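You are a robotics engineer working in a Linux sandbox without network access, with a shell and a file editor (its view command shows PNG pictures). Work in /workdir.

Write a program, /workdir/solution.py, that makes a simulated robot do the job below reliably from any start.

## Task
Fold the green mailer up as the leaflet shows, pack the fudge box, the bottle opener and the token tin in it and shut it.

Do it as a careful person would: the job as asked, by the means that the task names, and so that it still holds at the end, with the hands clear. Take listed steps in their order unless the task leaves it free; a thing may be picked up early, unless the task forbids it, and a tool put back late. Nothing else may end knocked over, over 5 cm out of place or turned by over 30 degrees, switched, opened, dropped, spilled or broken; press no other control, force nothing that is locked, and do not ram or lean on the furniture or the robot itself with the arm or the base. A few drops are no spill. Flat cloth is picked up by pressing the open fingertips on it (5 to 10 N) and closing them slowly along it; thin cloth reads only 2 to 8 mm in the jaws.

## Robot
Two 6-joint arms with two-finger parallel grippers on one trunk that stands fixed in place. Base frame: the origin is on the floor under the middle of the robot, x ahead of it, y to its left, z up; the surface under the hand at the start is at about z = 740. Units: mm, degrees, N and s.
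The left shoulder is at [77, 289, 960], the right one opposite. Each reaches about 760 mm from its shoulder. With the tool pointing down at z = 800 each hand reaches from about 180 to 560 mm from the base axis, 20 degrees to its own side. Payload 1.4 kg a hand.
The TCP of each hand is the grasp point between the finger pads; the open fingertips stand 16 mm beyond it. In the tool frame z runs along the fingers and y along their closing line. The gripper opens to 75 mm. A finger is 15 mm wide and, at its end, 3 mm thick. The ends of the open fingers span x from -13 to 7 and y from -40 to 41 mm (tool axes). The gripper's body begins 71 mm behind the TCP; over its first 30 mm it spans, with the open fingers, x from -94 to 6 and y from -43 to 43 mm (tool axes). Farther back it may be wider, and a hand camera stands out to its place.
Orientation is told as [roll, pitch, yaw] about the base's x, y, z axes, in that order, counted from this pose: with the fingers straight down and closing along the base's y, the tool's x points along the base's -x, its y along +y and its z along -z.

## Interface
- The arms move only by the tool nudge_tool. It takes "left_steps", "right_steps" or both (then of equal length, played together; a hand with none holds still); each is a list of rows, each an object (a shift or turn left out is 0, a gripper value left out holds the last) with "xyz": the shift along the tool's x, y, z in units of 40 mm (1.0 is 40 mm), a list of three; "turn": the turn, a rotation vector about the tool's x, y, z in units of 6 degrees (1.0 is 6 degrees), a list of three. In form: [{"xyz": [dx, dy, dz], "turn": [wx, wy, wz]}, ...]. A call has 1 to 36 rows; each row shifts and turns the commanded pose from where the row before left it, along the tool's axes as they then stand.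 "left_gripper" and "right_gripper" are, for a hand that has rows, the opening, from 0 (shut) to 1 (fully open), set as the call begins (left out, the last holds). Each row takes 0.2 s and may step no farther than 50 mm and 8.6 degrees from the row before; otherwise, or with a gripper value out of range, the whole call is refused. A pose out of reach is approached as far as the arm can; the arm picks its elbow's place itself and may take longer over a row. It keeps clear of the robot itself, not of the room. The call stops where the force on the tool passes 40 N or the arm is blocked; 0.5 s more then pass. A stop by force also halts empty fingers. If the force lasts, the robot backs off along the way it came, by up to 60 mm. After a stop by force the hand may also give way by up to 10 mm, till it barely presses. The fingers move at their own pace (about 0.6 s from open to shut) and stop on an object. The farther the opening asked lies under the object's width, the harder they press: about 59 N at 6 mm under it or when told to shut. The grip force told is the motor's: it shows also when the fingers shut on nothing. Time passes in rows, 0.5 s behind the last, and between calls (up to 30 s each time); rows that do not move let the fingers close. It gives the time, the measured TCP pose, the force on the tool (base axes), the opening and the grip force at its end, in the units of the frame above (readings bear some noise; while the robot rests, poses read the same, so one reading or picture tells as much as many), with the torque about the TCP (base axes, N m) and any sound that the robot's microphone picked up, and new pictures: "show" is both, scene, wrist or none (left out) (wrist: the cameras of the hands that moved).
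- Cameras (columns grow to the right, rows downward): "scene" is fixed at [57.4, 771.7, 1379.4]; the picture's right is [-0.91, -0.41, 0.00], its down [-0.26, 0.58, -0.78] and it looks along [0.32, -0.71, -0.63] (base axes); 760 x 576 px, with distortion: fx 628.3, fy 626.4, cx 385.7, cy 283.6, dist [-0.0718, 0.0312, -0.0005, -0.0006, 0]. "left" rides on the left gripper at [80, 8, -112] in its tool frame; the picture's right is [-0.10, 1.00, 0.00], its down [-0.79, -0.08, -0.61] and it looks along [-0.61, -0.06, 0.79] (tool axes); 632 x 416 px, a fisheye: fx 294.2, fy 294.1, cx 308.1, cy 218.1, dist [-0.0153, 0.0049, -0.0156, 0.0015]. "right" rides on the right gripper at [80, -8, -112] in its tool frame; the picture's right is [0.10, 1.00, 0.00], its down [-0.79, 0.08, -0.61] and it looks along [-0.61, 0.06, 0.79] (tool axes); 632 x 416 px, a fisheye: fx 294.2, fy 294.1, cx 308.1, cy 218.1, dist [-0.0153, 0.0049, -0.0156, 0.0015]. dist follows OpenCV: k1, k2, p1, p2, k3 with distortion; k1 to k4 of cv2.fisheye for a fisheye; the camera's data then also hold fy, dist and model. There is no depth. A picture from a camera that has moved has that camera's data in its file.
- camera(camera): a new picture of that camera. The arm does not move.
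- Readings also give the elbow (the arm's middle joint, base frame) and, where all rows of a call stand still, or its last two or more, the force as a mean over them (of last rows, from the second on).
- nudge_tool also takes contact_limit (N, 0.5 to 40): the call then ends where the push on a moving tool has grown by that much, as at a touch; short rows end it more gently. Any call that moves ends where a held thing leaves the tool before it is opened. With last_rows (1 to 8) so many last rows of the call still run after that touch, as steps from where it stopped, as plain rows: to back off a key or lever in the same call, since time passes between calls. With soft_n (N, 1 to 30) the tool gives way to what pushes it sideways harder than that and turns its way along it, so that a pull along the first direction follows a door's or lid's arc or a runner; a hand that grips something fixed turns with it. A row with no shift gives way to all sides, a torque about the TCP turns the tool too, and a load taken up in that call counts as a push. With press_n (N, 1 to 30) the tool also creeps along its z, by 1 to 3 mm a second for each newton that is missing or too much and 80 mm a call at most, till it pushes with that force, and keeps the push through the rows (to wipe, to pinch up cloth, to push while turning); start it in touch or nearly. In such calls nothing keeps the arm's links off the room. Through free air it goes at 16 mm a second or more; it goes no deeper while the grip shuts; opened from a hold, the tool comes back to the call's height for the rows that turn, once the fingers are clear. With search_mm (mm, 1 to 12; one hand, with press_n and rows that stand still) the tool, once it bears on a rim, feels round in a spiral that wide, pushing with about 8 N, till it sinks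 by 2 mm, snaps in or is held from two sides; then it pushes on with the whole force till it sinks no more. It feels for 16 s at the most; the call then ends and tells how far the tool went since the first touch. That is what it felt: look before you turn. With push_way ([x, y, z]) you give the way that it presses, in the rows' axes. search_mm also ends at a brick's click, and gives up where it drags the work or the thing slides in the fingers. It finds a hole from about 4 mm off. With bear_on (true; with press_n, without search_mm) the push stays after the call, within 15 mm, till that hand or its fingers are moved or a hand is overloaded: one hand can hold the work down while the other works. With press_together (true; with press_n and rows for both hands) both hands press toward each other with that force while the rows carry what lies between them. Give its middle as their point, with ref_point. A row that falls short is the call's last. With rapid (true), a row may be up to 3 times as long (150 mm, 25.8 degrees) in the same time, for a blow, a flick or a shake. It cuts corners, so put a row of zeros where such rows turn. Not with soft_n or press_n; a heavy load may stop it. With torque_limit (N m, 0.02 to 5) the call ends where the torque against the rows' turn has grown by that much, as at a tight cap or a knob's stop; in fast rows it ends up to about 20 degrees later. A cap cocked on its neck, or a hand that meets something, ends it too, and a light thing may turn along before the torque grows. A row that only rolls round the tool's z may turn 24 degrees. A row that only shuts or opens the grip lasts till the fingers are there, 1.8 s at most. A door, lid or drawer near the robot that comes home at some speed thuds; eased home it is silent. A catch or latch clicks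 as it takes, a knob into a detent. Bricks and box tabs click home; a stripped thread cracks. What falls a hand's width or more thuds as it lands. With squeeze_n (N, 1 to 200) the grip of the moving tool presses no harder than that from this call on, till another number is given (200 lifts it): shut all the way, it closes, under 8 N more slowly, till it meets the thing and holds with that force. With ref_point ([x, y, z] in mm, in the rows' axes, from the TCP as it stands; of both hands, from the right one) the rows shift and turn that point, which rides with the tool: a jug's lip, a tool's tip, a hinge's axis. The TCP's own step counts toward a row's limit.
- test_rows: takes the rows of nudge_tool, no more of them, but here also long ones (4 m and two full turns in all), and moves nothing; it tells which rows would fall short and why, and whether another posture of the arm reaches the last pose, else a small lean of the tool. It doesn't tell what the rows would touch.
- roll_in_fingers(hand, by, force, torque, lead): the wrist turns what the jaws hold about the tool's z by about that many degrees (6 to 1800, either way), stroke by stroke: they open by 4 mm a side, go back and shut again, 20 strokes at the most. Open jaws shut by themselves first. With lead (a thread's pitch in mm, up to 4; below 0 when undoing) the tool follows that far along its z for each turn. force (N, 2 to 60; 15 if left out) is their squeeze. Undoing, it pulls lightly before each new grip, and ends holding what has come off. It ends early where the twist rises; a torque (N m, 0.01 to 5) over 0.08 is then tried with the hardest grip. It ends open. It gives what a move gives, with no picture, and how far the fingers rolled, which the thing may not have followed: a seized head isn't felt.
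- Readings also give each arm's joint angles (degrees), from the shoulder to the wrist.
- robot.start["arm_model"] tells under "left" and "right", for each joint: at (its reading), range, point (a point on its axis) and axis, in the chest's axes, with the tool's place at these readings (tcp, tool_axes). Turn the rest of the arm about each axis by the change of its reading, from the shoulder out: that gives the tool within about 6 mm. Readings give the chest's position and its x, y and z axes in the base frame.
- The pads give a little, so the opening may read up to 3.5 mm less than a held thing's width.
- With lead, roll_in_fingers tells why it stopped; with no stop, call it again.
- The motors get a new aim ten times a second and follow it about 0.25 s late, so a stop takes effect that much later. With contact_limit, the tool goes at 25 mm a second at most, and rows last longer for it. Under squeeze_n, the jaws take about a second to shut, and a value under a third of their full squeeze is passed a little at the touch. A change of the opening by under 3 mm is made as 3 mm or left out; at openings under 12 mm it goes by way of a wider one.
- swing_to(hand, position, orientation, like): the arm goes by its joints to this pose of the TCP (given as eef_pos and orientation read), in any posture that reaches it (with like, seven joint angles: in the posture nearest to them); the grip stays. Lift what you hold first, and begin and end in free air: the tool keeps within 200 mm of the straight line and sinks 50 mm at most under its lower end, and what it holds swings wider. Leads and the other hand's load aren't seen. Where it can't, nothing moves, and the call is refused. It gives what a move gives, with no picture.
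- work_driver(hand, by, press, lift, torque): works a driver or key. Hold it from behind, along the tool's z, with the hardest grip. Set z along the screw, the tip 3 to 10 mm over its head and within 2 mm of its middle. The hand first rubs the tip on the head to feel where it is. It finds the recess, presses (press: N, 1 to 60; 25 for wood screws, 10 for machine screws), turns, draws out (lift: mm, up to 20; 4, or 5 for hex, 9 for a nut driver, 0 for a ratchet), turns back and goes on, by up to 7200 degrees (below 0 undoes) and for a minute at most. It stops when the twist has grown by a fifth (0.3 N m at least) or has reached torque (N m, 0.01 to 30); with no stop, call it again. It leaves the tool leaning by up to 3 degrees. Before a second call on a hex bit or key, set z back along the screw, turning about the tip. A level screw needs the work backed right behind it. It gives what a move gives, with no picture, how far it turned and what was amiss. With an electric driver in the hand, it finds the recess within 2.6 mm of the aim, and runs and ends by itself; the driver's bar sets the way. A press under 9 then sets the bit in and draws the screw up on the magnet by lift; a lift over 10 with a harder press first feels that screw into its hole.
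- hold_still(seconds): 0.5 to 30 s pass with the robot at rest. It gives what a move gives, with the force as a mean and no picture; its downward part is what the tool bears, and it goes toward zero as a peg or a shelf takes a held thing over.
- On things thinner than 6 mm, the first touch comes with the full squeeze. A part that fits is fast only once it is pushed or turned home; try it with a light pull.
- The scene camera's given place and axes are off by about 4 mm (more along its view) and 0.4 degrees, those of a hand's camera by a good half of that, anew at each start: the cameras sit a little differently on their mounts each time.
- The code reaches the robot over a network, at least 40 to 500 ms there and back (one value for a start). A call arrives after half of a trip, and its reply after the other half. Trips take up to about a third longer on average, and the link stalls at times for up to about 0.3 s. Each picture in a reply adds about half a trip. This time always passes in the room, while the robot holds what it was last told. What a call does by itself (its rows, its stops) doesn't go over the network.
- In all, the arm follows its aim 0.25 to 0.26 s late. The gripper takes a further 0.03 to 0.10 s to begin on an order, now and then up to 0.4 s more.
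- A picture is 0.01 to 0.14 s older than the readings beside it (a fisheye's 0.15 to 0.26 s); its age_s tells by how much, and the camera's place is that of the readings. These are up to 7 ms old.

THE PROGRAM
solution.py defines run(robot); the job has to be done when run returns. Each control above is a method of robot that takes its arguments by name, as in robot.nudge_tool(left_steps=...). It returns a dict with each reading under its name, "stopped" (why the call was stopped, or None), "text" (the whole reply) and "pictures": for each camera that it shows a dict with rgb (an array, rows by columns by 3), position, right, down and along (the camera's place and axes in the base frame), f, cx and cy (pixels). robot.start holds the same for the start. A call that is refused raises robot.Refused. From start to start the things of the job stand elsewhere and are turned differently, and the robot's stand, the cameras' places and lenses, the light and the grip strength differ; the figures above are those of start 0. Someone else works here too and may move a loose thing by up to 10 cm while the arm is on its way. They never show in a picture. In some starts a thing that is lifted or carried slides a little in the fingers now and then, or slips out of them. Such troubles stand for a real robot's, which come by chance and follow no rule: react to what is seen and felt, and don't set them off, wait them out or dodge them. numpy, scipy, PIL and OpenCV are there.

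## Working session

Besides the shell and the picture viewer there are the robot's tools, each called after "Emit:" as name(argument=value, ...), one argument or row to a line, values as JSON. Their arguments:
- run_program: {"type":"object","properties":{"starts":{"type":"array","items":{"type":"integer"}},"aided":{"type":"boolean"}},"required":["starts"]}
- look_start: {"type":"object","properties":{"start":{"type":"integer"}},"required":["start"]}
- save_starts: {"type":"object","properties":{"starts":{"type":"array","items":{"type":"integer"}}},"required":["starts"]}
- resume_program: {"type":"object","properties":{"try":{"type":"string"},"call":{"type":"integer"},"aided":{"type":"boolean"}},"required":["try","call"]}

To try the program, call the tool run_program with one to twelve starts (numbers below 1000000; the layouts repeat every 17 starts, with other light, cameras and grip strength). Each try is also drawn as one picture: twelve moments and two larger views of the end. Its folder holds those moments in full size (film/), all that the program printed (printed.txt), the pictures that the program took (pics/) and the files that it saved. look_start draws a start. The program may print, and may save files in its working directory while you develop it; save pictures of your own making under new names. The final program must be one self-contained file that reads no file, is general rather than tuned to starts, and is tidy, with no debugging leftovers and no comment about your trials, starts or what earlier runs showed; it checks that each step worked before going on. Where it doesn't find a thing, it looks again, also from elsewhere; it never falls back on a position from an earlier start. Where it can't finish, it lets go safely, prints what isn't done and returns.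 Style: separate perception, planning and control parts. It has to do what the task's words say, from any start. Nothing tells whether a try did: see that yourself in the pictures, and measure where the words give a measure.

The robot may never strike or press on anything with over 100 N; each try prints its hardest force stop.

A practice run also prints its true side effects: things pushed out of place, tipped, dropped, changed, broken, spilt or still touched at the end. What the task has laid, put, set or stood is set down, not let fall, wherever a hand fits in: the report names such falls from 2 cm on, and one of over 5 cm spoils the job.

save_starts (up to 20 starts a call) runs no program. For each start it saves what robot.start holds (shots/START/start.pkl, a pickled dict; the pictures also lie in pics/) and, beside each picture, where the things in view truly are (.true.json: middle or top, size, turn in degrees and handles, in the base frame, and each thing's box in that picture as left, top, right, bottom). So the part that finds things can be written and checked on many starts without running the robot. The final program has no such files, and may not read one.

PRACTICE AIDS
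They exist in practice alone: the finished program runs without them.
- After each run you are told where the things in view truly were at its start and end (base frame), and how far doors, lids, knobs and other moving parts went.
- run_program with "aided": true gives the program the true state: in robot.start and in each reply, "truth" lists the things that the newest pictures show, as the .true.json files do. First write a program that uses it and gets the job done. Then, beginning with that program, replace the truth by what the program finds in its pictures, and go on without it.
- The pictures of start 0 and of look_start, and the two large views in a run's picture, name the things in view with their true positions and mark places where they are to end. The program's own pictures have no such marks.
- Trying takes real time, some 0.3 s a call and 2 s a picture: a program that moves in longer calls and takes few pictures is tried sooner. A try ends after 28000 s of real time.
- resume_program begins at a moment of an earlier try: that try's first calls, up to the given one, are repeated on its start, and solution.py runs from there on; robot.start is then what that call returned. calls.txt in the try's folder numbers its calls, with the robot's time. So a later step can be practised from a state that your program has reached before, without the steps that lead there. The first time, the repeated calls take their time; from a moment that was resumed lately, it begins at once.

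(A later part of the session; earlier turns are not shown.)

```bash
cd /workdir && cat src/i_scout.py src/j_hands.py src/l_pack.py
```

```text
# ======================================================================
# Control: looking around
# ======================================================================

# The left hand's x, y, z, yaw and lean; the right hand mirrors it.
STAND_BACK, OVERHEAD = (370, 230, 960, 0, 0), (490, 210, 980, -45, -15)
LOOKOUTS = [(300, 380, 950, 0, 0), (330, 400, 950, -85, 0), (440, 330, 940, 40, 0), (420, 200, 960, -50, 0),
            (290, 300, 950, -30, 0)]
# Around the blank: x, y, z, yaw and lean.
SIGHTING_POSES = [(20, 30, 160, -20, -20, 10), (40, 60, 110, -50, -20, 20), (-40, 90, 90, 20, 0, 30),
                  (60, -40, 80, -70, -30, 10), (0, -40, 130, 0, -35, -10), (-70, 20, 70, -100, -20, 15),
                  (50, 110, 70, 40, -20, 10), (20, 0, 90, -35, -30, -10)]
SURE, FAIR = 0.55, 0.33   # how well an item has to match: anywhere, and where it is expected


class Scout:
    """What is known of the table, the mailer and the items, and the moves that find it out."""

    def __init__(self, rig):
        self.rig = rig
        self.items = things_to_pack()
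        self.box = self.table = None
        self.angles = dict.fromkeys(CREASES, 0.0)

    def go_to(self, lookout, *arms, opening=0):
        x, y, z, yaw, lean = lookout
        arms = arms or self.rig.arms
        goals = {arm: hand([x, arm.outward * y, z], arm.outward * yaw, (lean, 0)) for arm in arms}
        self.rig.travel(goals, grips=dict.fromkeys(arms, opening))
        for arm in arms:
            if np.abs(arm.aim_q - arm.q).max() > 3:
                log("ASTRAY", arm.name, arm.aim_q - arm.q)
                self.rig.anchor(arm)
                self.rig.travel({arm: goals[arm]})

    def sight(self, arm):
        """Look at the flat blank and learn from it how the arm errs. view.camera is None if it is not seen."""
        view = self.rig.look(arm)
        tips = finger_tips(view, arm.nominal_mount)
        if tips is not None:
            arm.tips.append(tips)
            arm.mount = fit_mount(view, arm.nominal_mount, np.median(arm.tips, 0))
        view.camera = sight_blank(view, self.box)
        if view.camera is not None:
            if self.box is None:
                self.box = laid_flat(view.pose @ inv(view.camera))
            log(arm.name, "off", gap(self.box @ view.camera, view.pose), len(arm.tips))
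            arm.sightings.append((view.q, view.camera))
            self.box = calibrate(self.rig.arms, self.box)
        return view

    def sight_from(self, lookout):
        self.go_to(lookout, opening=75)
        return [self.sight(arm) for arm in self.rig.arms]

    def sight_closely(self, arm):
        s, (x, y) = arm.outward, (400, 0) if self.box is None else self.box[:2, 3]
        middle = np.array([np.clip(x, 380, 450), s * np.clip(s * y / 2, 0, 80), TABLE_Z])
        self.go_to(LOOKOUTS[0], *[other for other in self.rig.arms if other is not arm], opening=75)
        views = []
        for x, y, z, yaw, ahead, aside in SIGHTING_POSES:
            self.rig.travel({arm: hand(middle + [x, s * y, z], s * yaw, (ahead, s * aside))}, speed=170, rest=3)
            views.append(self.sight(arm))
        self.go_to(STAND_BACK, arm, opening=75)
        return views

    def survey(self):
        """Find the blank, calibrate the arms on it, and find the table's edges and the items."""
        arms = self.rig.arms
        for _ in range(3):
            self.box = None
            for arm in arms:
                arm.sightings = []
            first = self.sight_from(LOOKOUTS[0]) + self.sight_from(STAND_BACK)
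            close = [view for arm in arms for view in self.sight_closely(arm)]
            last = self.sight_from(STAND_BACK)
            views = first + close + last
            for view in views:
                view.pose = view.arm.camera_at(view.q)
            moves = [np.linalg.norm(gap(view.pose @ inv(view.camera), self.box)[:3])
                     for view in views if view.camera is not None]
            log("moves", moves)
            if min(len(arm.sightings) for arm in arms) >= 6 and sorted(moves)[-2] < 6:
                break
        else:
            raise Trouble("the flat mailer is not found, or it does not lie still")
        self.table = Table(views)
        for item in self.items:
            if not self.spot(item, first + last):
                self.search(item)

    def spot(self, item, views):
        """Look for an item all over the table."""
        def doubt(pose):
            others = [other.pose for other in self.items if other is not item and other.pose is not None]
            taken = any(np.linalg.norm(gap(pose, other)[:2]) < 35 for other in others)
            return (self.table.room(pose[:3, 3]) < -60) + 0.15 * taken

        matches = [find_item(view, item, flat_pose(450, 0, 0), (350, 640)) for view in views]
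        score, pose = max(((score - doubt(pose), pose) for score, pose in matches), key=lambda match: match[0])
        log("spot", item.name, score, pose[:2, 3], yaw_of(pose))
        if score > SURE:
            item.pose = pose
        return score > SURE

    def search(self, item):
        for lookout in [STAND_BACK] + LOOKOUTS:
            self.go_to(lookout)
            if self.spot(item, [self.rig.look(arm) for arm in self.rig.arms]):
                return
        raise Trouble(f"the {item.name} is not found")

    def measure(self, views, changes, most=0.25):
        """Take the mailer's pose and crease angles from views; False if they do not fit well enough."""
        found = measure_mailer(views, self.box, self.angles, changes, most)
        if found:
            self.box, self.angles = found
        return bool(found)

    def locate(self, changes):
        """Stand back and measure the mailer; while it fits badly, look from elsewhere too."""
        views = []
        for lookout, most in ((STAND_BACK, 0.11), (OVERHEAD, 0.2), (LOOKOUTS[-1], 0.27), (LOOKOUTS[0], 0.33)):
            self.go_to(lookout)
            views = views[-2:] + [self.rig.look(arm) for arm in self.rig.arms]
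            if self.measure(views, changes, most):
                if lookout != STAND_BACK:
                    self.go_to(STAND_BACK)
                return
        raise Trouble("the mailer is not found")


# ======================================================================
# Control: moves that several steps share
# ======================================================================

TABLE_FRICTION = 0.55
PIN = 18         # the force that keeps the mailer from sliding
LIGHT_PIN = 10   # the force that steadies it, and lets it yield to the other hand's closing fingers


class Hands(Scout):
    """Two hands at work on the mailer."""

    def __init__(self, rig):
        super().__init__(rig)
        self.slid_to = None    # where the last slide was meant to leave the blank
        self.locked = set()    # the sides whose tabs were heard to lock
        self.pressed = set()   # the sides, and the lid, that were felt to be pressed home

    def arm_at(self, side):
        """The arm on the robot's left (-1) or right (1)."""
        return self.rig.left if side == LEFT else self.rig.right

    def lies_at(self, target, within, turned):
        off = gap(self.box, target)
        return np.linalg.norm(off[:2]) < within and abs(off[5]) < turned

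    def lift(self, *arms, by=60):
        """Straight up; the fingers part first, so that nothing clings to them."""
        self.rig.move({arm: shift(0, 0, by) @ arm.goal for arm in arms},
                      grips={arm: max(arm.width, 14) for arm in arms}, wait=3)

    def come_down(self, poses, height=70, **options):
        """From above along the fingers, and slowly for the last bit."""
        self.rig.move({arm: [shift(*p[:3, 2] * z / p[2, 2]) @ p for z in (height, 15)] for arm, p in poses.items()},
                      speed=180, rest=2, **options)
        self.rig.move({arm: shift(0, 0, 2) @ p for arm, p in poses.items()}, speed=40)

    def grip_card(self, *arms, **options):
        self.rig.grip(dict.fromkeys(arms, 0), **options)
        if not all(1 < arm.width < 5 for arm in arms):
            raise Trouble("the fingers missed the card")

    def sweep(self, worker, poses, forces, holder, stand, speed=60, rest=1):
        """One hand pushes along poses while the other pins the base against that push."""
        forces = np.zeros((len(poses), 3)) + forces
        self.rig.move({worker: poses, holder: [stand] * len(poses)}, speed=speed, rest=rest,
                      push={worker: forces, holder: forces * [-1, -1, 0] - PIN * UP})

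    def drive(self, worker, poses, forces, holder, stand, bench, stride=2, gain=0.15):
        """Sweep in short stretches, and push harder or softer by how far the hand lags after each."""
        extra = aside = 0
        for first in range(0, len(poses), stride):
            part = slice(first, first + stride)
            ways = unit(forces[part])
            self.sweep(worker, poses[part], forces[part] + extra * ways + aside * bench.vector([1, 0, 0]), holder, stand, 70)
            note(f"drive {extra:.1f} {aside:.1f}", worker, bench)
            lag = gap(worker.goal, worker.pose)[:3]
            extra = np.clip(extra + gain * lag @ ways[-1], -2, 9)
            aside = np.clip(aside + 0.1 * lag @ bench.vector([1, 0, 0]), -3, 3)

    def steer(self, ways, forces, grips=None, gain=0.12):
        """Follow poses one by one, {arm: poses}; the expected forces are trimmed by how far each hand lags."""
        trim = {arm: np.zeros(3) for arm in ways}
        for i in range(max(len(way) for way in ways.values())):
            self.rig.move({arm: way[i] for arm, way in ways.items()}, push={arm: forces[arm][i] + trim[arm] for arm in ways},
                          speed=70, grips=grips)
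            for arm in ways:
                trim[arm] = np.clip(trim[arm] + gain * gap(arm.goal, arm.pose)[:3], -3, 3)
                note(f"steer {np.round(trim[arm] @ self.box[:3, :3], 1)}", arm, Bench(self.box))

    def dwell(self, seconds=5):
        """A crease that is held for some seconds springs back less."""
        self.rig.take(self.rig.robot.hold_still(seconds=seconds))
        note("held")


# ======================================================================
# Control: moving and packing the things
# ======================================================================

Load = namedtuple("Load", "arm item grip")
DRAG = 6   # how hard the fingertips bear down as they draw a thing along


class Packer(Hands):
    """Clears the things out of the way, and later puts them in the box."""

    def approach(self, arm, item, hover, opening=75):
        """Hover over the item and look at it; False if it no longer lies where it was."""
        self.rig.travel({arm: hover}, speed=180, rest=3, grips={arm: opening})
        view = self.rig.look(arm)
        score, pose = find_item(view, item, item.pose, 50)
        log("approach", item.name, score, gap(pose, item.pose))
        moved = gap(pose, item.pose)
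        if score > FAIR and np.linalg.norm(moved[:2]) < 25 and abs(moved[5]) < 15:
            item.pose = pose
            note_item(item)
            return True
        if not self.spot(item, [view]):
            self.search(item)
        return False

    def take_up(self, arm, item, grip):
        """Close the fingers on the item; False if they hold nothing."""
        rig, pick = self.rig, item.pose @ grip
        rig.move({arm: pick @ shift(0, 0, -24)}, grips={arm: min(75, item.grip_width + 28)}, rest=2)
        rig.settle(arm)
        rig.move({arm: pick}, speed=45, rest=2)
        note("at item", arm, Bench(item.pose))
        rig.grip({arm: 0}, squeeze_n=30)
        rig.grip({arm: 0})
        note("gripped", arm, Bench(item.pose))
        if not item.fills(arm.width):
            self.set_free(arm, 75)
            return False
        rig.load = Load(arm, item, grip)
        rig.move({arm: shift(0, 0, CARRY_HEIGHT) @ arm.goal}, speed=80)
        return True

    def set_down(self, target, height=CARRY_HEIGHT):
        """Carry the load to a place on the table and let go of it there."""
        rig, (arm, item, grip) = self.rig, self.rig.load
        rig.travel({arm: shift(0, 0, height) @ target @ grip}, speed=150)
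        rig.move({arm: shift(0, 0, 12) @ target @ grip}, speed=100, rest=0)
        rig.move({arm: shift(0, 0, -1) @ target @ grip}, speed=40, rest=2)
        item.pose = target
        self.set_free(arm, item.grip_width + 20)

    def set_free(self, arm, width):
        self.rig.load = None
        self.rig.move({arm: [arm.goal @ shift(0, 0, -z) for z in (30, 75)]}, grips={arm: width}, wait=3, squeeze_n=200)

    def drag_item(self, arm, item, way):
        """Draw an item that lies too awkwardly for a grip along the table, and see where it got to."""
        rig, before = self.rig, item.pose
        if not self.approach(arm, item, way[0], 0):
            return
        way = shift(*(item.pose - before)[:3, 3]) @ way
        rig.move({arm: way[1:3]}, speed=50, rest=2)
        rig.press({arm: -DRAG * UP}, 0.3)
        note("on item", arm, Bench(item.pose))
        rig.move({arm: way[3:]}, push={arm: DRAG * (TABLE_FRICTION * unit(way[-1, :3, 3] - way[2, :3, 3]) - UP)}, speed=80)
        note("dragged", arm, Bench(item.pose))
        self.lift(arm, by=90)
        if not self.spot(item, [rig.look(arm)]):
            self.search(item)
        note_item(item)

    def move_aside(self, item, zone):
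        """Bring an item toward a free spot within easy reach, outside the zone."""
        arm, obstacles = self.arm_at(item.side), panel_edges(self.box, self.angles)
        others = np.vstack([i.footprint() for i in self.items if i is not item] + [obstacles[:, :2]])
        spot = free_spot(item, arm, self.table, zone, others)
        targets = flat_pose(*spot, yaw_of(item.pose) + np.array([0, 45, -45, 90, -90]))
        plan = plan_carry(arm, item, item.grips(np.arange(-32, 41, 8)), targets, obstacles)
        log("aside", item.name, spot, plan is not None)
        if plan is None:
            return self.drag_item(arm, item, plan_drag(arm, item, spot, obstacles))
        grip, target = plan
        if self.approach(arm, item, item.pose @ grip @ HOVER) and self.take_up(arm, item, grip):
            self.set_down(target)

    def in_the_way(self):
        zone = work_zone(self.box, self.table)
        return [item for item in self.items if zone.distance(item.footprint()).min() < 0]

    def clear_space(self):
        """Move one of the items out of the way; the outer ones go first."""
        item = max(self.in_the_way(), key=lambda item: abs(item.pose[1, 3]))
        self.move_aside(item, work_zone(self.box, self.table))

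    def put_in(self, arm, item, grip, slot):
        """Carry the item over the wall and set it down on the floor of the box."""
        rig, side = self.rig, item.side
        if not self.take_up(arm, item, grip):
            return
        tilt = turn_about(slot[:3, 3], [item.tilt, 0, 0])
        place = shift(0, 0, abs(np.sin(np.radians(item.tilt))) * item.grip_width / 2) @ tilt @ slot
        above = tilt @ shift(0, 0, 82) @ inv(tilt) @ place
        beside = shift(side * 230 - above[0, 3], -25 - above[1, 3], 0) @ above
        rig.travel({arm: self.box @ beside @ grip}, speed=150)
        score, pose = find_item(rig.look(arm), item, arm.pose @ inv(grip), 12)
        log("in hand", score, gap(grip @ inv(arm.pose) @ pose, np.eye(4)))
        if score > FAIR:
            grip = inv(pose) @ arm.pose
        box = self.box
        if self.measure([rig.look(self.arm_at(-side))], {}) and self.lies_at(box, 6, 3):
            self.box = box
        rig.move({arm: self.box @ above @ grip}, rest=2)
        note("above", arm, Bench(self.box))
        rig.settle(arm)
        rig.move({arm: self.box @ blend(place, above, 0.27) @ grip}, speed=70, rest=2)
        rig.settle(arm)
        note("in", arm, Bench(self.box))
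        rig.move({arm: self.box @ shift(0, 0, -1) @ place @ grip}, speed=40, rest=2)
        note("down", arm, Bench(self.box))
        item.pose, rig.load = self.box @ slot, None
        rig.move({arm: self.box @ above @ grip}, grips={arm: arm.width + 7}, wait=3, speed=90, squeeze_n=200)
        rig.grip({arm: 75})
        score, pose = find_item(rig.look(arm), item, item.pose, 25)
        log("in box", score, apply(inv(self.box), pose[:3, 3]), yaw_of(inv(self.box) @ pose))
        rig.move({arm: self.box @ shift(0, -15, 30) @ beside @ grip}, speed=200, rest=0)
        if score > FAIR:
            item.pose = pose
            note_item(item)
        else:
            self.search(item)

    def is_packed(self, item):
        return (np.abs(apply(inv(self.box), item.pose[:3, 3])[:2]) < [80, 48]).all()

    def pack(self, item):
        """Put the item in; one that is not handy for that is first brought nearer."""
        arm, obstacles = self.arm_at(item.side), panel_edges(self.box, self.angles)
        slots = flat_pose(item.slot[0] * self.items[-1].side, item.slot[1], item.turns, BOARD)
        plan = plan_carry(arm, item, item.grips([0]), self.box @ slots, obstacles, -item.side * self.box[:3, 0])
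        if plan is None:
            self.move_aside(item, Zone(obstacles + 70 * unit(obstacles - self.box[:3, 3])))
        elif self.approach(arm, item, item.pose @ plan[0] @ HOVER):
            self.put_in(arm, item, plan[0], inv(self.box) @ plan[1])
```

```bash
cd /workdir && cat src/m_close.py; cat x/reach.py; ls runs/ | tail -20
```

```text
# ======================================================================
# Control: shutting the lid
# ======================================================================

CLOSING_POSE = flat_pose(430, 0, -90)
BEHIND_BOX, BESIDE_BOX = hand([-10, 65, 42], 192, (48, 14)), hand([165, 75, 70], 170, (45, -5))


class Closer(Hands):
    """Folds the wings and the tuck, and leads them into the box."""

    def crease_lid(self):
        """Press the lid down once, so that it will stay half shut when the wings are in."""
        rig, arm, bench = self.rig, self.arm_at(RIGHT), Bench(self.box)

        def pose(lid, along, lean):
            panel = "tuck" if along > 115 else "lid"
            return bench.hand(on_panel(panel, {"back": 89, "lid": lid, "tuck": 21}, [15, 122 + along, -4]), 22, lean)

        # lid angle, how far along the lid the fingertip is, lean; a long lever keeps the box from sliding
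        stages = [(-12, 160, (50, -3)), (10, 159, (43, 0)), (30, 157, (34, 0)), (48, 152, (26, -3)), (60, 128, (20, -6)),
                  (74, 102, (15, -10)), (88, 95, (15, -10))]
        start = shift(*bench.vector([0, 14, 0])) @ pose(*stages[0])
        rig.travel({arm: shift(*bench.vector([110, -10, 25])) @ start}, grips={arm: 0})
        rig.move({arm: [shift(*bench.vector([30, 0, 25])) @ start, start]})
        for stage in stages:
            rig.move({arm: pose(*stage)}, push={arm: -max(0, stage[0] / 25) * UP}, speed=80)
            note("creasing", arm, bench)
        self.dwell()
        rig.move({arm: bench.hand([25, -31, 150], 22, (20, -10))}, speed=60)
        rig.move({arm: bench.hand([140, -40, 190], 60, (25, -25))})

    def fold_wings(self):
        rig, wing = self.rig, ("wing", 1)
        benches = {self.arm_at(side): Bench(self.box, side) for side in (LEFT, RIGHT)}
        leans = {rig.left: 34, rig.right: 29}

        def hold(arm, lid, angle):
            on_wing = inv(panel_poses({"back": 90})[wing]) @ hand([122, 59, 136], 180, (leans[arm], 0))
            return benches[arm].place(panel_poses({"back": 89, "lid": lid, wing: angle})[wing] @ on_wing)

        def go(stages, down=0, **options):
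            rig.move({arm: [hold(arm, *stage) for stage in stages] for arm in benches},
                     push={arm: -down * UP for arm in benches}, **options)
            note("wing", rig.left, benches[rig.left]), note("wing", rig.right, benches[rig.right])

        rig.travel({arm: hold(arm, 48, 0) @ shift(15, 0, -70) for arm in benches}, grips={arm: 70 for arm in benches})
        go([(48, 0)], speed=80, rest=2)
        self.grip_card(*benches)
        self.box = CLOSING_POSE
        benches = {self.arm_at(side): Bench(self.box, side) for side in (LEFT, RIGHT)}
        go([(40, 0)], 1, speed=60)
        go([(13, 0)], 3, speed=100)
        go([(13, a) for a in np.linspace(0, 50, 4)], 3, speed=120)
        go([(13, a) for a in np.linspace(50, 95, 4)], 3, speed=120, rest=2)
        go([(25, 95)], 2, speed=100)
        go([(43, 92)], 1, speed=90, rest=2)
        rig.move({arm: arm.goal @ shift(0, 0, -36) for arm in benches}, grips={arm: 16 for arm in benches}, wait=3, speed=60)
        note("let go", rig.left, benches[rig.left]), note("let go", rig.right, benches[rig.right])
        rig.move({arm: [shift(*b.vector([40, 0, 0])) @ arm.goal, b.hand([185, -50, 150], 90, (20, -45))]
                  for arm, b in benches.items()})

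    def back_box(self, start, offset):
        """The right hand goes behind the back wall; the left one goes to its start by way of an offset from it."""
        rig, bench = self.rig, Bench(self.box)
        stand, near = bench.place(BEHIND_BOX), shift(*bench.vector(offset)) @ start
        rig.travel({rig.right: bench.place(BESIDE_BOX), rig.left: shift(*bench.vector([-60, -10, 35])) @ near},
                   grips=dict.fromkeys(rig.arms, 0), rest=0)
        rig.move({rig.right: [shift(*bench.vector([x, 12, 0])) @ stand for x in (90, 0)],
                  rig.left: [shift(*bench.vector(offset)) @ near, near]}, rest=2)
        rig.settle(rig.left)
        rig.move({rig.right: stand, rig.left: start}, speed=40)
        note("at start", rig.left, bench)

    def leave_box(self, offsets):
        """Both hands draw back from the box, the left one by way of three offsets."""
        rig, bench = self.rig, Bench(self.box)
        away = [rig.right.goal, shift(*bench.vector([0, 12, 0])) @ rig.right.goal, bench.place(BESIDE_BOX)]
        rig.move({rig.left: [shift(*bench.vector(offset)) @ rig.left.goal for offset in offsets], rig.right: away}, speed=100)

    def push_tuck(self, hold, width, stages):
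        """Push through stages of (two numbers for the pose, force back, force down) while the box is backed."""
        rig, bench = self.rig, Bench(self.box)
        forces = np.array([[0, back, -down] for *_, back, down in stages])
        self.steer({rig.left: bench.place([hold(*stage[:2]) for stage in stages]), rig.right: [rig.right.goal] * len(stages)},
                   {rig.left: bench.vector(forces), rig.right: bench.vector(forces * [0, -1, 0])}, {rig.left: width})

    def crease_tuck(self):
        """Press the lid down by its tuck, and bend the tuck over the top of the front wall."""
        def by_tip(lid, tuck):
            return hand(on_tuck(lid, tuck, 46, -3), 0, (-27, -15))

        lid, tuck = self.angles["lid"], self.angles["tuck"]
        self.back_box(Bench(self.box).place(by_tip(lid, tuck)), [0, -8, 12])
        down = [(angle, tuck + 4, 0, 1) for angle in np.linspace(lid, 88, 4)[1:]]
        over = [(89, 22, 1, 2.7), (88, 36, 2.2, 3.3), (87, 49, 3.8, 3.6), (86, 58, 5.5, 3.8), (86, 60, 6, 4)]
        self.push_tuck(by_tip, 0, down + over)
        self.dwell()
        self.leave_box([[0, -22, 14], [0, -48, 50], [-50, -50, 110]])

    def tuck_in(self):
        """First a finger's side bends the tuck by its edge, then the open fingers lead it behind the front wall."""
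        rig, worker = self.rig, self.rig.left

        def by_edge(lid, tuck):
            return hand(on_tuck(lid, tuck, 58, 1.3), 0, (-27, np.interp(tuck, [30, 95], [-17, -9]))) @ shift(0, -8.5, 19)

        def astride(lid, tuck):
            return hand(on_tuck(lid, tuck, 42, -1), 0, (-18, np.interp(lid + tuck, [140, 170], [-40, -30]))) @ shift(0, 24, 0)

        def on_lid(lid, lean):
            return hand(on_panel("lid", {"back": 89, "lid": lid}, [0, 197, -1]), 0, (-18, -lean)) @ shift(0, -29, 0)

        bench, lid, tuck = Bench(self.box), self.angles["lid"], self.angles["tuck"]
        self.back_box(bench.place(by_edge(lid, tuck)), [0, -12, 0])
        bend = [(np.interp(angle, [tuck, 85, 95], [lid, 48, 47]), angle, 7, np.interp(angle, [45, 95], [0, 2.3]))
                for angle in np.linspace(tuck, 95, 7)[1:]]
        self.push_tuck(by_edge, 0, bend)
        self.dwell()
        rig.move({worker: bench.place([by_edge(48, angle) for angle in (85, 70, 55)] + [shift(0, -25, 8) @ by_edge(48, 50)]),
                  rig.right: [rig.right.goal] * 4}, speed=80)
        note("released", worker, bench)
        rig.move({worker: bench.place(shift(0, -75, 5) @ astride(45, 15))}, rest=0)
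        rig.move({worker: bench.place(astride(45, 15))}, grips={worker: 48}, rest=2)
        self.angles.update(lid=47, tuck=54)
        if self.measure([rig.look(worker)], {"lid": 47, "tuck": 54}) and self.angles["tuck"] < 34:
            return self.leave_box([[0, -10, 10], [0, -20, 30], [-50, -20, 50]])
        bench, lid, tuck = Bench(self.box), self.angles["lid"], np.clip(self.angles["tuck"], 48, 60)
        rig.move({worker: bench.place(astride(lid, tuck - 16)), rig.right: bench.place(BEHIND_BOX)}, rest=2)
        rig.settle(worker)
        rig.move({worker: bench.place(astride(lid, tuck))}, speed=40)
        note("at face", worker, bench)
        self.push_tuck(astride, 48, [(lid + 1, tuck + 12, 3.3, 2.6), (50, 82, 4, 2.6), (51, 95, 4.5, 2.6), (52, 108, 5, 2.6),
                                     (55, 114, 5, 3), (62, 114, 4.5, 3.4), (67, 111, 3.7, 3.8)])
        self.push_tuck(on_lid, 58, [(70, 22, 0, 4), (73, 12, 0, 4), (78, 4, 0, 5), (84, -2, 0, 6), (90, -5, 0, 8)])
        self.leave_box([[0, 0, 10], [0, 0, 50], [0, 0, 110]])

    def shut_lid(self):
        rig, worker, bench = self.rig, self.arm_at(LEFT), Bench(self.box)
        grip = 0, (-12, -4)
        rig.move({worker: bench.hand([0, -32, 110], *grip)}, grips={worker: 0})
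        for z, force in ((85, 2), (72, 5), (64, 9)):
            rig.move({worker: bench.hand([0, -32, z], *grip)}, push={worker: -force * UP}, speed=40)
            note("shutting", worker, bench)
        if bench.tip(worker)[2] < 70:
            self.pressed.add("lid")
        self.dwell()
        self.lift(worker, by=100)
"""max IK miss per stage for displaced box poses"""
import sys,pickle,runpy,itertools,numpy as np
G=runpy.run_path('/workdir/solution.py');g=G['run'].__globals__
start=pickle.load(open('/workdir/shots/16/start.pkl','rb'))
class R:
    class Refused(Exception): pass
    def hold_still(s,seconds): return {}
R.start=start
Arm,Rig,Job=g['Arm'],g['Rig'],g['Job'];MISS=[]
_jf=Arm.plan
def plan(s,poses,forces):
    q,miss=s.joints_for(poses);lim=np.minimum(q-s.chain.limits[:,0],s.chain.limits[:,1]-q).min(0)
    MISS.append((miss.max(),lim.min(),s.name[0]+str(lim.argmin()+1),sys._getframe(2).f_code.co_name,sys._getframe(3).f_code.co_name));s.goal_q=q[-1];s.push=forces[-1];return q
Arm.plan=plan
def send(s,aims,grips=None,**o):
    for a,q in aims.items(): a.q=a.aim_q=a.goal_q
    for a,w in (grips or {}).items(): a.width=w if w else 9
    s.clicks+=1
Rig.send=send;Rig.take=lambda s,r:None;Rig.look=lambda s,a:None;Rig.settle=lambda s,*a,**k:None
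Job.grip_card=lambda s,*a,**k:None;Job.measure=lambda s,*a:False;Job.take_up=lambda s,*a:True;Job.search=lambda s,i:None
g['find_item']=lambda v,i,p,r:(0,p)
def put(j,i):
    it=j.items[i];it.pose=g['flat_pose'](400,400*(1 if i==0 else -1),0);j.items[-1].pose=g['flat_pose'](400,-400,0)
    arm=j.arm_at(it.side);slots=g['flat_pose'](it.slot[0]*j.items[-1].side,it.slot[1],it.turns,g['BOARD']);ob=g['panel_edges'](j.box,j.angles)
    for yaw in range(0,360,30):
        it.pose=g['flat_pose'](400,400*(1 if i==0 else -1),yaw)
        p=g['plan_carry'](arm,it,it.grips([0]),j.box@slots,ob,-it.side*j.box[:3,0])
        if p is not None: break
    else: MISS.append((99,0,'','noplan',''));return
    j.rig.travel({arm:it.pose@p[0]@g['HOVER']});j.put_in(arm,it,p[0],g['inv'](j.box)@p[1])
S={'front':(0,lambda j:j.loosen_front()),'tuck':(0,lambda j:j.loosen_tuck()),'backw':(0,lambda j:j.fold_back()),'frontw':(0,lambda j:j.fold_front()),
 'earsL':(1,lambda j:j.fold_ears(-1)),'earsR':(1,lambda j:j.fold_ears(1)),'rollR':(1,lambda j:j.roll_side(1)),'rollL':(1,lambda j:j.roll_side(-1)),
 'p0':(1,lambda j:put(j,0)),'p1':(1,lambda j:put(j,1)),'p2':(1,lambda j:put(j,2)),'lid':(1,lambda j:j.crease_lid()),'wings':(1,lambda j:j.fold_wings()),
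 'ctuck':(2,lambda j:(j.angles.update(lid=39,tuck=4),j.crease_tuck())),'tuckin':(2,lambda j:(j.angles.update(lid=70,tuck=30),j.tuck_in())),'shut':(2,lambda j:j.shut_lid())}
for name in sys.argv[1:]:
    kind,f=S[name];print('==',name)
    for x in ((350,370,390,410,430,450,465) if kind==0 else (385,400,415,430,440,450,460,470)):
        row=[]
        for y,dy in ((0,0),(25,0),(-25,0),(0,7),(0,-7)):
            j=Job(Rig(R()));j.box=g['flat_pose'](x,y,(0 if kind==0 else -90)+dy);j.go_to(g['STAND_BACK']);MISS.clear()
            try: f(j)
            except g['Trouble'] as e: MISS.append((98,0,'',str(e)[:12],''))
            m=max(MISS);l=min(MISS,key=lambda m:m[1]);row.append(f"{m[0]:4.0f}/{l[1]:3.0f} {l[2]}"+(f" {m[3][:6]}" if m[0]>1 else ' '*7))
        print(x,' | '.join(row),flush=True)
067_start213
067_start230
067_start235
067_start252
068_start229
068_start230
068_start235
068_start252
069_start233
069_start234
069_start236
069_start237
069_start239
069_start240
069_start241
069_start242
069_start243
069_start244
069_start247
069_start269
```

```bash
cd /workdir && cat src/d_things.py && grep -n "class Trouble" -A4 src/*.py && cat mk && cat ed.py && cat runs/069_start237/printed.txt
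```

```text
# ======================================================================
# Model: the things to pack
# ======================================================================

UNSEEN, WOOD, GREEN, CREAM, BROWN, RED, GREY = range(7)
Part = namedtuple("Part", "colours weight outlines bottom top")


class Item:
    """A flat thing; x runs along it. slot is its place in the box, tilt how it is leant going in."""
    height = 17

    def __init__(self, name, size, parts, grip_width, grip_at, slot, tilt, lead=3):
        self.name, (self.length, self.width), self.parts = name, size, parts
        self.grip_width, self.grip_at, self.slot, self.tilt = grip_width, grip_at, slot, tilt
        self.lead = lead   # how far the grip lies toward the hand's camera
        self.round = self.length == self.width
        self.radius = self.length / 2 + (0 if self.round else 5)
        self.turns = np.arange(0, 360, 20 if self.round else 180)
        self.pose = None

    @property
    def side(self):
        return LEFT if self.pose[1, 3] > 60 else RIGHT

    def fills(self, opening):
        """Whether fingers that stand this wide may be holding it."""
        return abs(opening - self.grip_width) < 6

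    def footprint(self):
        points = outline_points(np.vstack([part.outlines[0] for part in self.parts]), 12)
        return apply(self.pose, np.pad(points, ((0, 0), (0, 1))))[:, :2]

    def grips(self, pitches):
        """Fingertip poses in the item's frame, leant toward the hand's bulk by these angles."""
        return np.array([frame(rot([0, 0, turn]), (self.grip_at, 0, 0))
                         @ hand([-self.lead, 0, 5.5 + np.sin(np.radians(pitch)) * (13 if pitch > 0 else -7)], 0, (pitch, 0))
                         for turn in self.turns for pitch in pitches])


def things_to_pack():
    def oblong(first, last, width):
        return [[(first, -width / 2), (last, -width / 2), (last, width / 2), (first, width / 2)]]

    disc = [26.5 * rot(np.outer(np.arange(0, 360, 15), UP))[:, :2, 0]]
    return [Item("fudge box", (100, 48), [Part([CREAM], 1, oblong(-50, 50, 48), 5, 17)], 48, 0, (-28, 23), 15, lead=8),
            Item("bottle opener", (114, 34), [Part([BROWN], 0.7, oblong(-57, 21, 24), 2, 15),
                                              Part([GREY, CREAM], 0.35, oblong(21, 57, 34), 7, 10)], 26, -6, (-20, -22), 0),
            Item("token tin", (53, 53), [Part([RED, BROWN], 0.45, disc, 0, 17),   # its lid looks grey where it shines
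                                         Part([RED, BROWN, GREY], 0.55, disc, 0, 17)], 53, 0, (53, 21), 16)]
src/a_geom.py:18:class Trouble(Exception):
src/a_geom.py-19-    """A step did not work."""
src/a_geom.py-20-
src/a_geom.py-21-
src/a_geom.py-22-# ======================================================================
#!/usr/bin/env python3
"""./mk RUN_startS|-START FIRST LAST [free] [nodry]: stages by number; free = no override by the truth"""
import sys,glob,os,pickle,subprocess
os.chdir('/workdir');run,first,last=sys.argv[1],int(sys.argv[2]),int(sys.argv[3]);frm=None
if run[0]=='-': start=int(run[1:] or 16)
else:
    r,_,s=run.partition(':');d=glob.glob(f'/workdir/runs/{int(r):03d}_start{s}*')[0];start=int(d.split('start')[1])
    frm=(glob.glob(f'{d}/{first:02d}_*.pkl') or [d+'/99_end.pkl'])[0]
    t=pickle.load(open(frm,'rb'))['t'];C=[l.split() for l in open(d+'/calls.txt') if l.split() and l.split()[0].isdigit()]
    c=min(C,key=lambda c:abs(float(c[1])-t));print('resume',os.path.basename(d),'call',c[0],'t',t,c[1],os.path.basename(frm))
src=''.join(open(f).read() for f in sorted(glob.glob('src/[a-y]_*.py')))
open('/tmp/lib.py','w').write(src+'\ndef log(*a): pass\n')
open('solution.py','w').write(src+open('x/dbg.py').read()+f'FROM={frm!r};FIRST={first!r};LAST={last!r};OVERRIDE={"free" not in sys.argv}\n'+open('x/dev.py').read())
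if 'nodry' not in sys.argv: print(subprocess.run(['python3','dry.py',str(start%17)],capture_output=True,text=True,stdin=subprocess.DEVNULL,).stdout[-4500:])
def edit(f,*pairs):
    f='/workdir/'+f;s=open(f).read()
    for a,b in pairs:
        assert s.count(a)==1,(a,s.count(a));s=s.replace(a,b)
    open(f,'w').write(s)
def cut(f,a,b,new=''):
    f='/workdir/'+f;s=open(f).read();i=s.index(a);j=s.index(b,i) if b else len(s);open(f,'w').write(s[:i]+new+s[j:])
Backing off from the step to fold the right ears: the right hand cannot reach [ 530. -108.  764.]
Backing off from the step to fold the right ears: the right hand cannot reach [ 531. -107.  764.]
Backing off from the step to pack the bottle opener: stopped in row 4 (right hand): the held thing left the tool; the commanded pose is now the measured one
Backing off from the step to pack the bottle opener: stopped in row 4 (right hand): the held thing left the tool; the commanded pose is now the measured one
The mailer is folded, packed and shut.
```

```bash
cd /workdir && ls runs/068_start235 runs/069_start237 | head -40; grep -n -i "table\|box " runs/068_start235/printed.txt | head -40; cat tidy.py
```

```text
runs/068_start235:
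00_clear_the_space.pkl
01_turn_the_blank.pkl
02_loosen_the_front_wall.pkl
03_loosen_the_tuck.pkl
04_raise_the_back_wall.pkl
05_raise_the_front_wall.pkl
06_turn_the_mailer.pkl
07_fold_the_left_ears.pkl
08_fold_the_right_ears.pkl
09_roll_the_right_side.pkl
10_roll_the_left_side.pkl
99_end.pkl
calls.txt
film
film.png
log.txt
pics
printed.txt
solution.py
views.pkl

runs/069_start237:
calls.txt
film
film.png
pics
printed.txt
solution.py
#!/usr/bin/env python3
"""builds the deliverable from src/: drops the dev lines and checks for unused names"""
import glob,re,ast,sys
src=''.join(open(f).read() for f in sorted(glob.glob('/workdir/src/[a-y]_*.py')))
out=''.join(l for l in src.splitlines(True) if not re.match(r'\s*(log|note|note_item)\(',l))
T=ast.parse(out);loads={n.id for n in ast.walk(T) if isinstance(n,ast.Name) and isinstance(n.ctx,ast.Load)}|{n.attr for n in ast.walk(T) if isinstance(n,ast.Attribute) and isinstance(n.ctx,ast.Load)}
for f in ast.walk(T):
    if isinstance(f,(ast.FunctionDef,ast.ClassDef)) and f.name not in loads and f.name not in('run','__init__'): print('unused def',f.name)
    if isinstance(f,ast.FunctionDef):
        L={n.id for n in ast.walk(f) if isinstance(n,ast.Name) and isinstance(n.ctx,ast.Load)}
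        for v in {n.id for n in ast.walk(f) if isinstance(n,ast.Name) and isinstance(n.ctx,ast.Store)}|{a.arg for a in f.args.args}:
            if v not in L and v not in('_','self'): print('unused',v,'in',f.name)
    if isinstance(f,ast.Attribute) and isinstance(f.ctx,ast.Store) and f.attr not in loads: print('unused attr',f.attr)
for n in T.body:
    for m in ast.walk(n) if isinstance(n,ast.Assign) else []:
        if isinstance(m,ast.Name) and isinstance(m.ctx,ast.Store) and m.id not in loads: print('unused global',m.id)
    if isinstance(n,(ast.Import,ast.ImportFrom)):
        for a in n.names:
            if (a.asname or a.name) not in loads: print('unused import',a.name)
print(len(out.splitlines()),'lines; over 130 columns:',sum(len(l)>130 for l in out.splitlines()),'max',max(map(len,out.splitlines())))
open(sys.argv[1] if len(sys.argv)>1 else '/workdir/solution.py','w').write(out)
```

```bash
cd /workdir && grep -H "Backing off\|Stopped" runs/05[89]_*/printed.txt runs/06*/printed.txt | cut -c1-190
```

```text
runs/058_start204/printed.txt:Backing off from the step to raise the back wall: stopped in row 5 (left hand): the force on the tool passed its limit at 40 N (the readings are from after the 
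runs/058_start204/printed.txt:Backing off from the step to pack the token tin: the right hand cannot reach [ 380. -243.  810.]
runs/058_start208/printed.txt:Backing off from the step to tuck the lid in: a hand fell short of its pose
runs/058_start211/printed.txt:Backing off from the step to pack the bottle opener: stopped in row 5 (right hand): the force on the tool passed its limit at 40 N (the readings are from after 
runs/058_start211/printed.txt:Stopped: it did not work to pack the bottle opener. Not done: pack the bottle opener, pack the token tin, crease the lid, fold the wings, crease the tuck, tuck 
runs/063_start212/printed.txt:Backing off from the step to raise the back wall: stopped in row 4 (left hand): the force on the tool passed its limit at 40 N (the readings are from after the 
runs/063_start213/printed.txt:Backing off from the step to loosen the front wall: stopped in row 7 (right hand): the force on the tool passed its limit at 40 N (the readings are from after t
runs/063_start213/printed.txt:Backing off from the step to roll the right side: stopped in row 4 (left hand): the force on the tool passed its limit at 40 N (the readings are from after the 
runs/063_start214/printed.txt:Backing off from the step to turn the blank: stopped in row 5 (left hand): the force on the tool passed its limit at 40 N (the readings are from after the stop)
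runs/063_start215/printed.txt:Backing off from the step to turn the blank: stopped in row 6 (left hand): the force on the tool passed its limit at 40 N (the readings are from after the stop)
runs/063_start218/printed.txt:Backing off from the step to turn the blank: stopped in row 6 (right hand): the force on the tool passed its limit at 40 N (the readings are from after the stop
runs/063_start218/printed.txt:Stopped: it did not work to turn the blank. Not done: turn the blank, loosen the front wall, loosen the tuck, raise the back wall, raise the front wall, turn th
runs/063_start220/printed.txt:Backing off from the step to pack the fudge box: stopped in row 2 (left hand): the force on the tool passed its limit at 40 N (the readings are from after the s
runs/063_start228/printed.txt:Backing off from the step to loosen the tuck: stopped in row 2 (left hand): the force on the tool passed its limit at 40 N (the readings are from after the stop
runs/064_start212/printed.txt:Backing off from the step to clear the space: stopped in row 4 (left hand): the held thing left the tool; the commanded pose is now the measured one
runs/064_start212/printed.txt:Backing off from the step to loosen the front wall: stopped in row 1 (right hand): the force on the tool passed its limit at 40 N (the readings are from after t
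runs/064_start212/printed.txt:Backing off from the step to raise the back wall: stopped in row 4 (left hand): the force on the tool passed its limit at 40 N (the readings are from after the 
runs/064_start215/printed.txt:Backing off from the step to turn the blank: stopped in row 5 (left hand): the force on the tool passed its limit at 40 N (the readings are from after the stop)
runs/064_start218/printed.txt:Backing off from the step to clear the space: stopped in row 7 (right hand): the held thing left the tool; the commanded pose is now the measured one
runs/066_start224/printed.txt:Backing off from the step to turn the blank: stopped in row 5 (left hand): the force on the tool passed its limit at 40 N (the readings are from after the stop)
runs/066_start226/printed.txt:Backing off from the step to tuck the lid in: a hand fell short of its pose
runs/066_start227/printed.txt:Backing off from the step to pack the fudge box: stopped in row 4 (left hand): the held thing left the tool; the commanded pose is now the measured one
runs/066_start229/printed.txt:Backing off from the step to roll the right side: stopped in row 1 (right hand): the force on the tool passed its limit at 40 N (the readings are from after the
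runs/066_start230/printed.txt:Backing off from the step to roll the left side: stopped in row 2 (right hand): the force on the tool passed its limit at 40 N (the readings are from after the 
runs/066_start230/printed.txt:Stopped: it did not work to roll the left side. Not done: roll the left side, pack the fudge box, pack the bottle opener, pack the token tin, crease the lid, fo
runs/066_start235/printed.txt:Backing off from the step to roll the right side: stopped in row 2 (left hand): the force on the tool passed its limit at 40 N (the readings are from after the 
runs/066_start235/printed.txt:Stopped: the mailer is not found. Not done: roll the right side, roll the left side, pack the fudge box, pack the bottle opener, pack the token tin, crease the 
runs/066_start238/printed.txt:Backing off from the step to pack the token tin: stopped in row 4 (right hand): the held thing left the tool; the commanded pose is now the measured one
runs/066_start238/printed.txt:Backing off from the step to pack the token tin: the right hand cannot reach [ 380. -243.  810.]
runs/066_start252/printed.txt:Backing off from the step to turn the blank: stopped in row 6 (right hand): the force on the tool passed its limit at 40 N (the readings are from after the stop
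runs/066_start252/printed.txt:Backing off from the step to roll the right side: stopped in row 4 (left hand): the force on the tool passed its limit at 40 N (the readings are from after the 
runs/066_start252/printed.txt:Stopped: the mailer is not found. Not done: roll the right side, roll the left side, pack the fudge box, pack the bottle opener, pack the token tin, crease the 
runs/067_start230/printed.txt:Backing off from the step to clear the space: stopped in row 2 (left hand): the force on the tool passed its limit at 40 N (the readings are from after the stop
runs/067_start235/printed.txt:Backing off from the step to turn the blank: stopped in row 6 (right hand): the force on the tool passed its limit at 40 N (the readings are from after the stop
runs/067_start252/printed.txt:Backing off from the step to turn the blank: stopped in row 7 (right hand): the force on the tool passed its limit at 40 N (the readings are from after the stop
runs/068_start229/printed.txt:Backing off from the step to roll the left side: injected
runs/068_start230/printed.txt:Backing off from the step to roll the right side: injected
runs/068_start230/printed.txt:Backing off from the step to roll the left side: the side wall is not between the fingers
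runs/068_start230/printed.txt:Backing off from the step to roll the left side: the side wall is not between the fingers
runs/068_start230/printed.txt:Backing off from the step to roll the left side: the side wall is not between the fingers
runs/068_start230/printed.txt:Backing off from the step to roll the left side: the side wall is not between the fingers
runs/068_start235/printed.txt:Backing off from the step to roll the left side: injected
runs/068_start252/printed.txt:Backing off from the step to turn the blank: stopped in row 7 (right hand): the force on the tool passed its limit at 40 N (the readings are from after the stop
runs/068_start252/printed.txt:Backing off from the step to roll the right side: injected
runs/069_start237/printed.txt:Backing off from the step to fold the right ears: the right hand cannot reach [ 530. -108.  764.]
runs/069_start237/printed.txt:Backing off from the step to fold the right ears: the right hand cannot reach [ 531. -107.  764.]
runs/069_start237/printed.txt:Backing off from the step to pack the bottle opener: stopped in row 4 (right hand): the held thing left the tool; the commanded pose is now the measured one
runs/069_start237/printed.txt:Backing off from the step to pack the bottle opener: stopped in row 4 (right hand): the held thing left the tool; the commanded pose is now the measured one
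runs/069_start240/printed.txt:Backing off from the step to loosen the front wall: stopped in row 1 (right hand): the force on the tool passed its limit at 40 N (the readings are from after t
runs/069_start241/printed.txt:Backing off from the step to turn the blank: stopped in row 6 (left hand): the arm was blocked (hand on something outside); the commanded pose is now the measur
runs/069_start241/printed.txt:Backing off from the step to pack the fudge box: stopped in row 6 (left hand): the held thing left the tool; the commanded pose is now the measured one
runs/069_start243/printed.txt:Backing off from the step to tuck the lid in: a hand fell short of its pose
runs/069_start269/printed.txt:Backing off from the step to turn the blank: stopped in row 4 (right hand): the force on the tool passed its limit at 40 N (the readings are from after the stop
```

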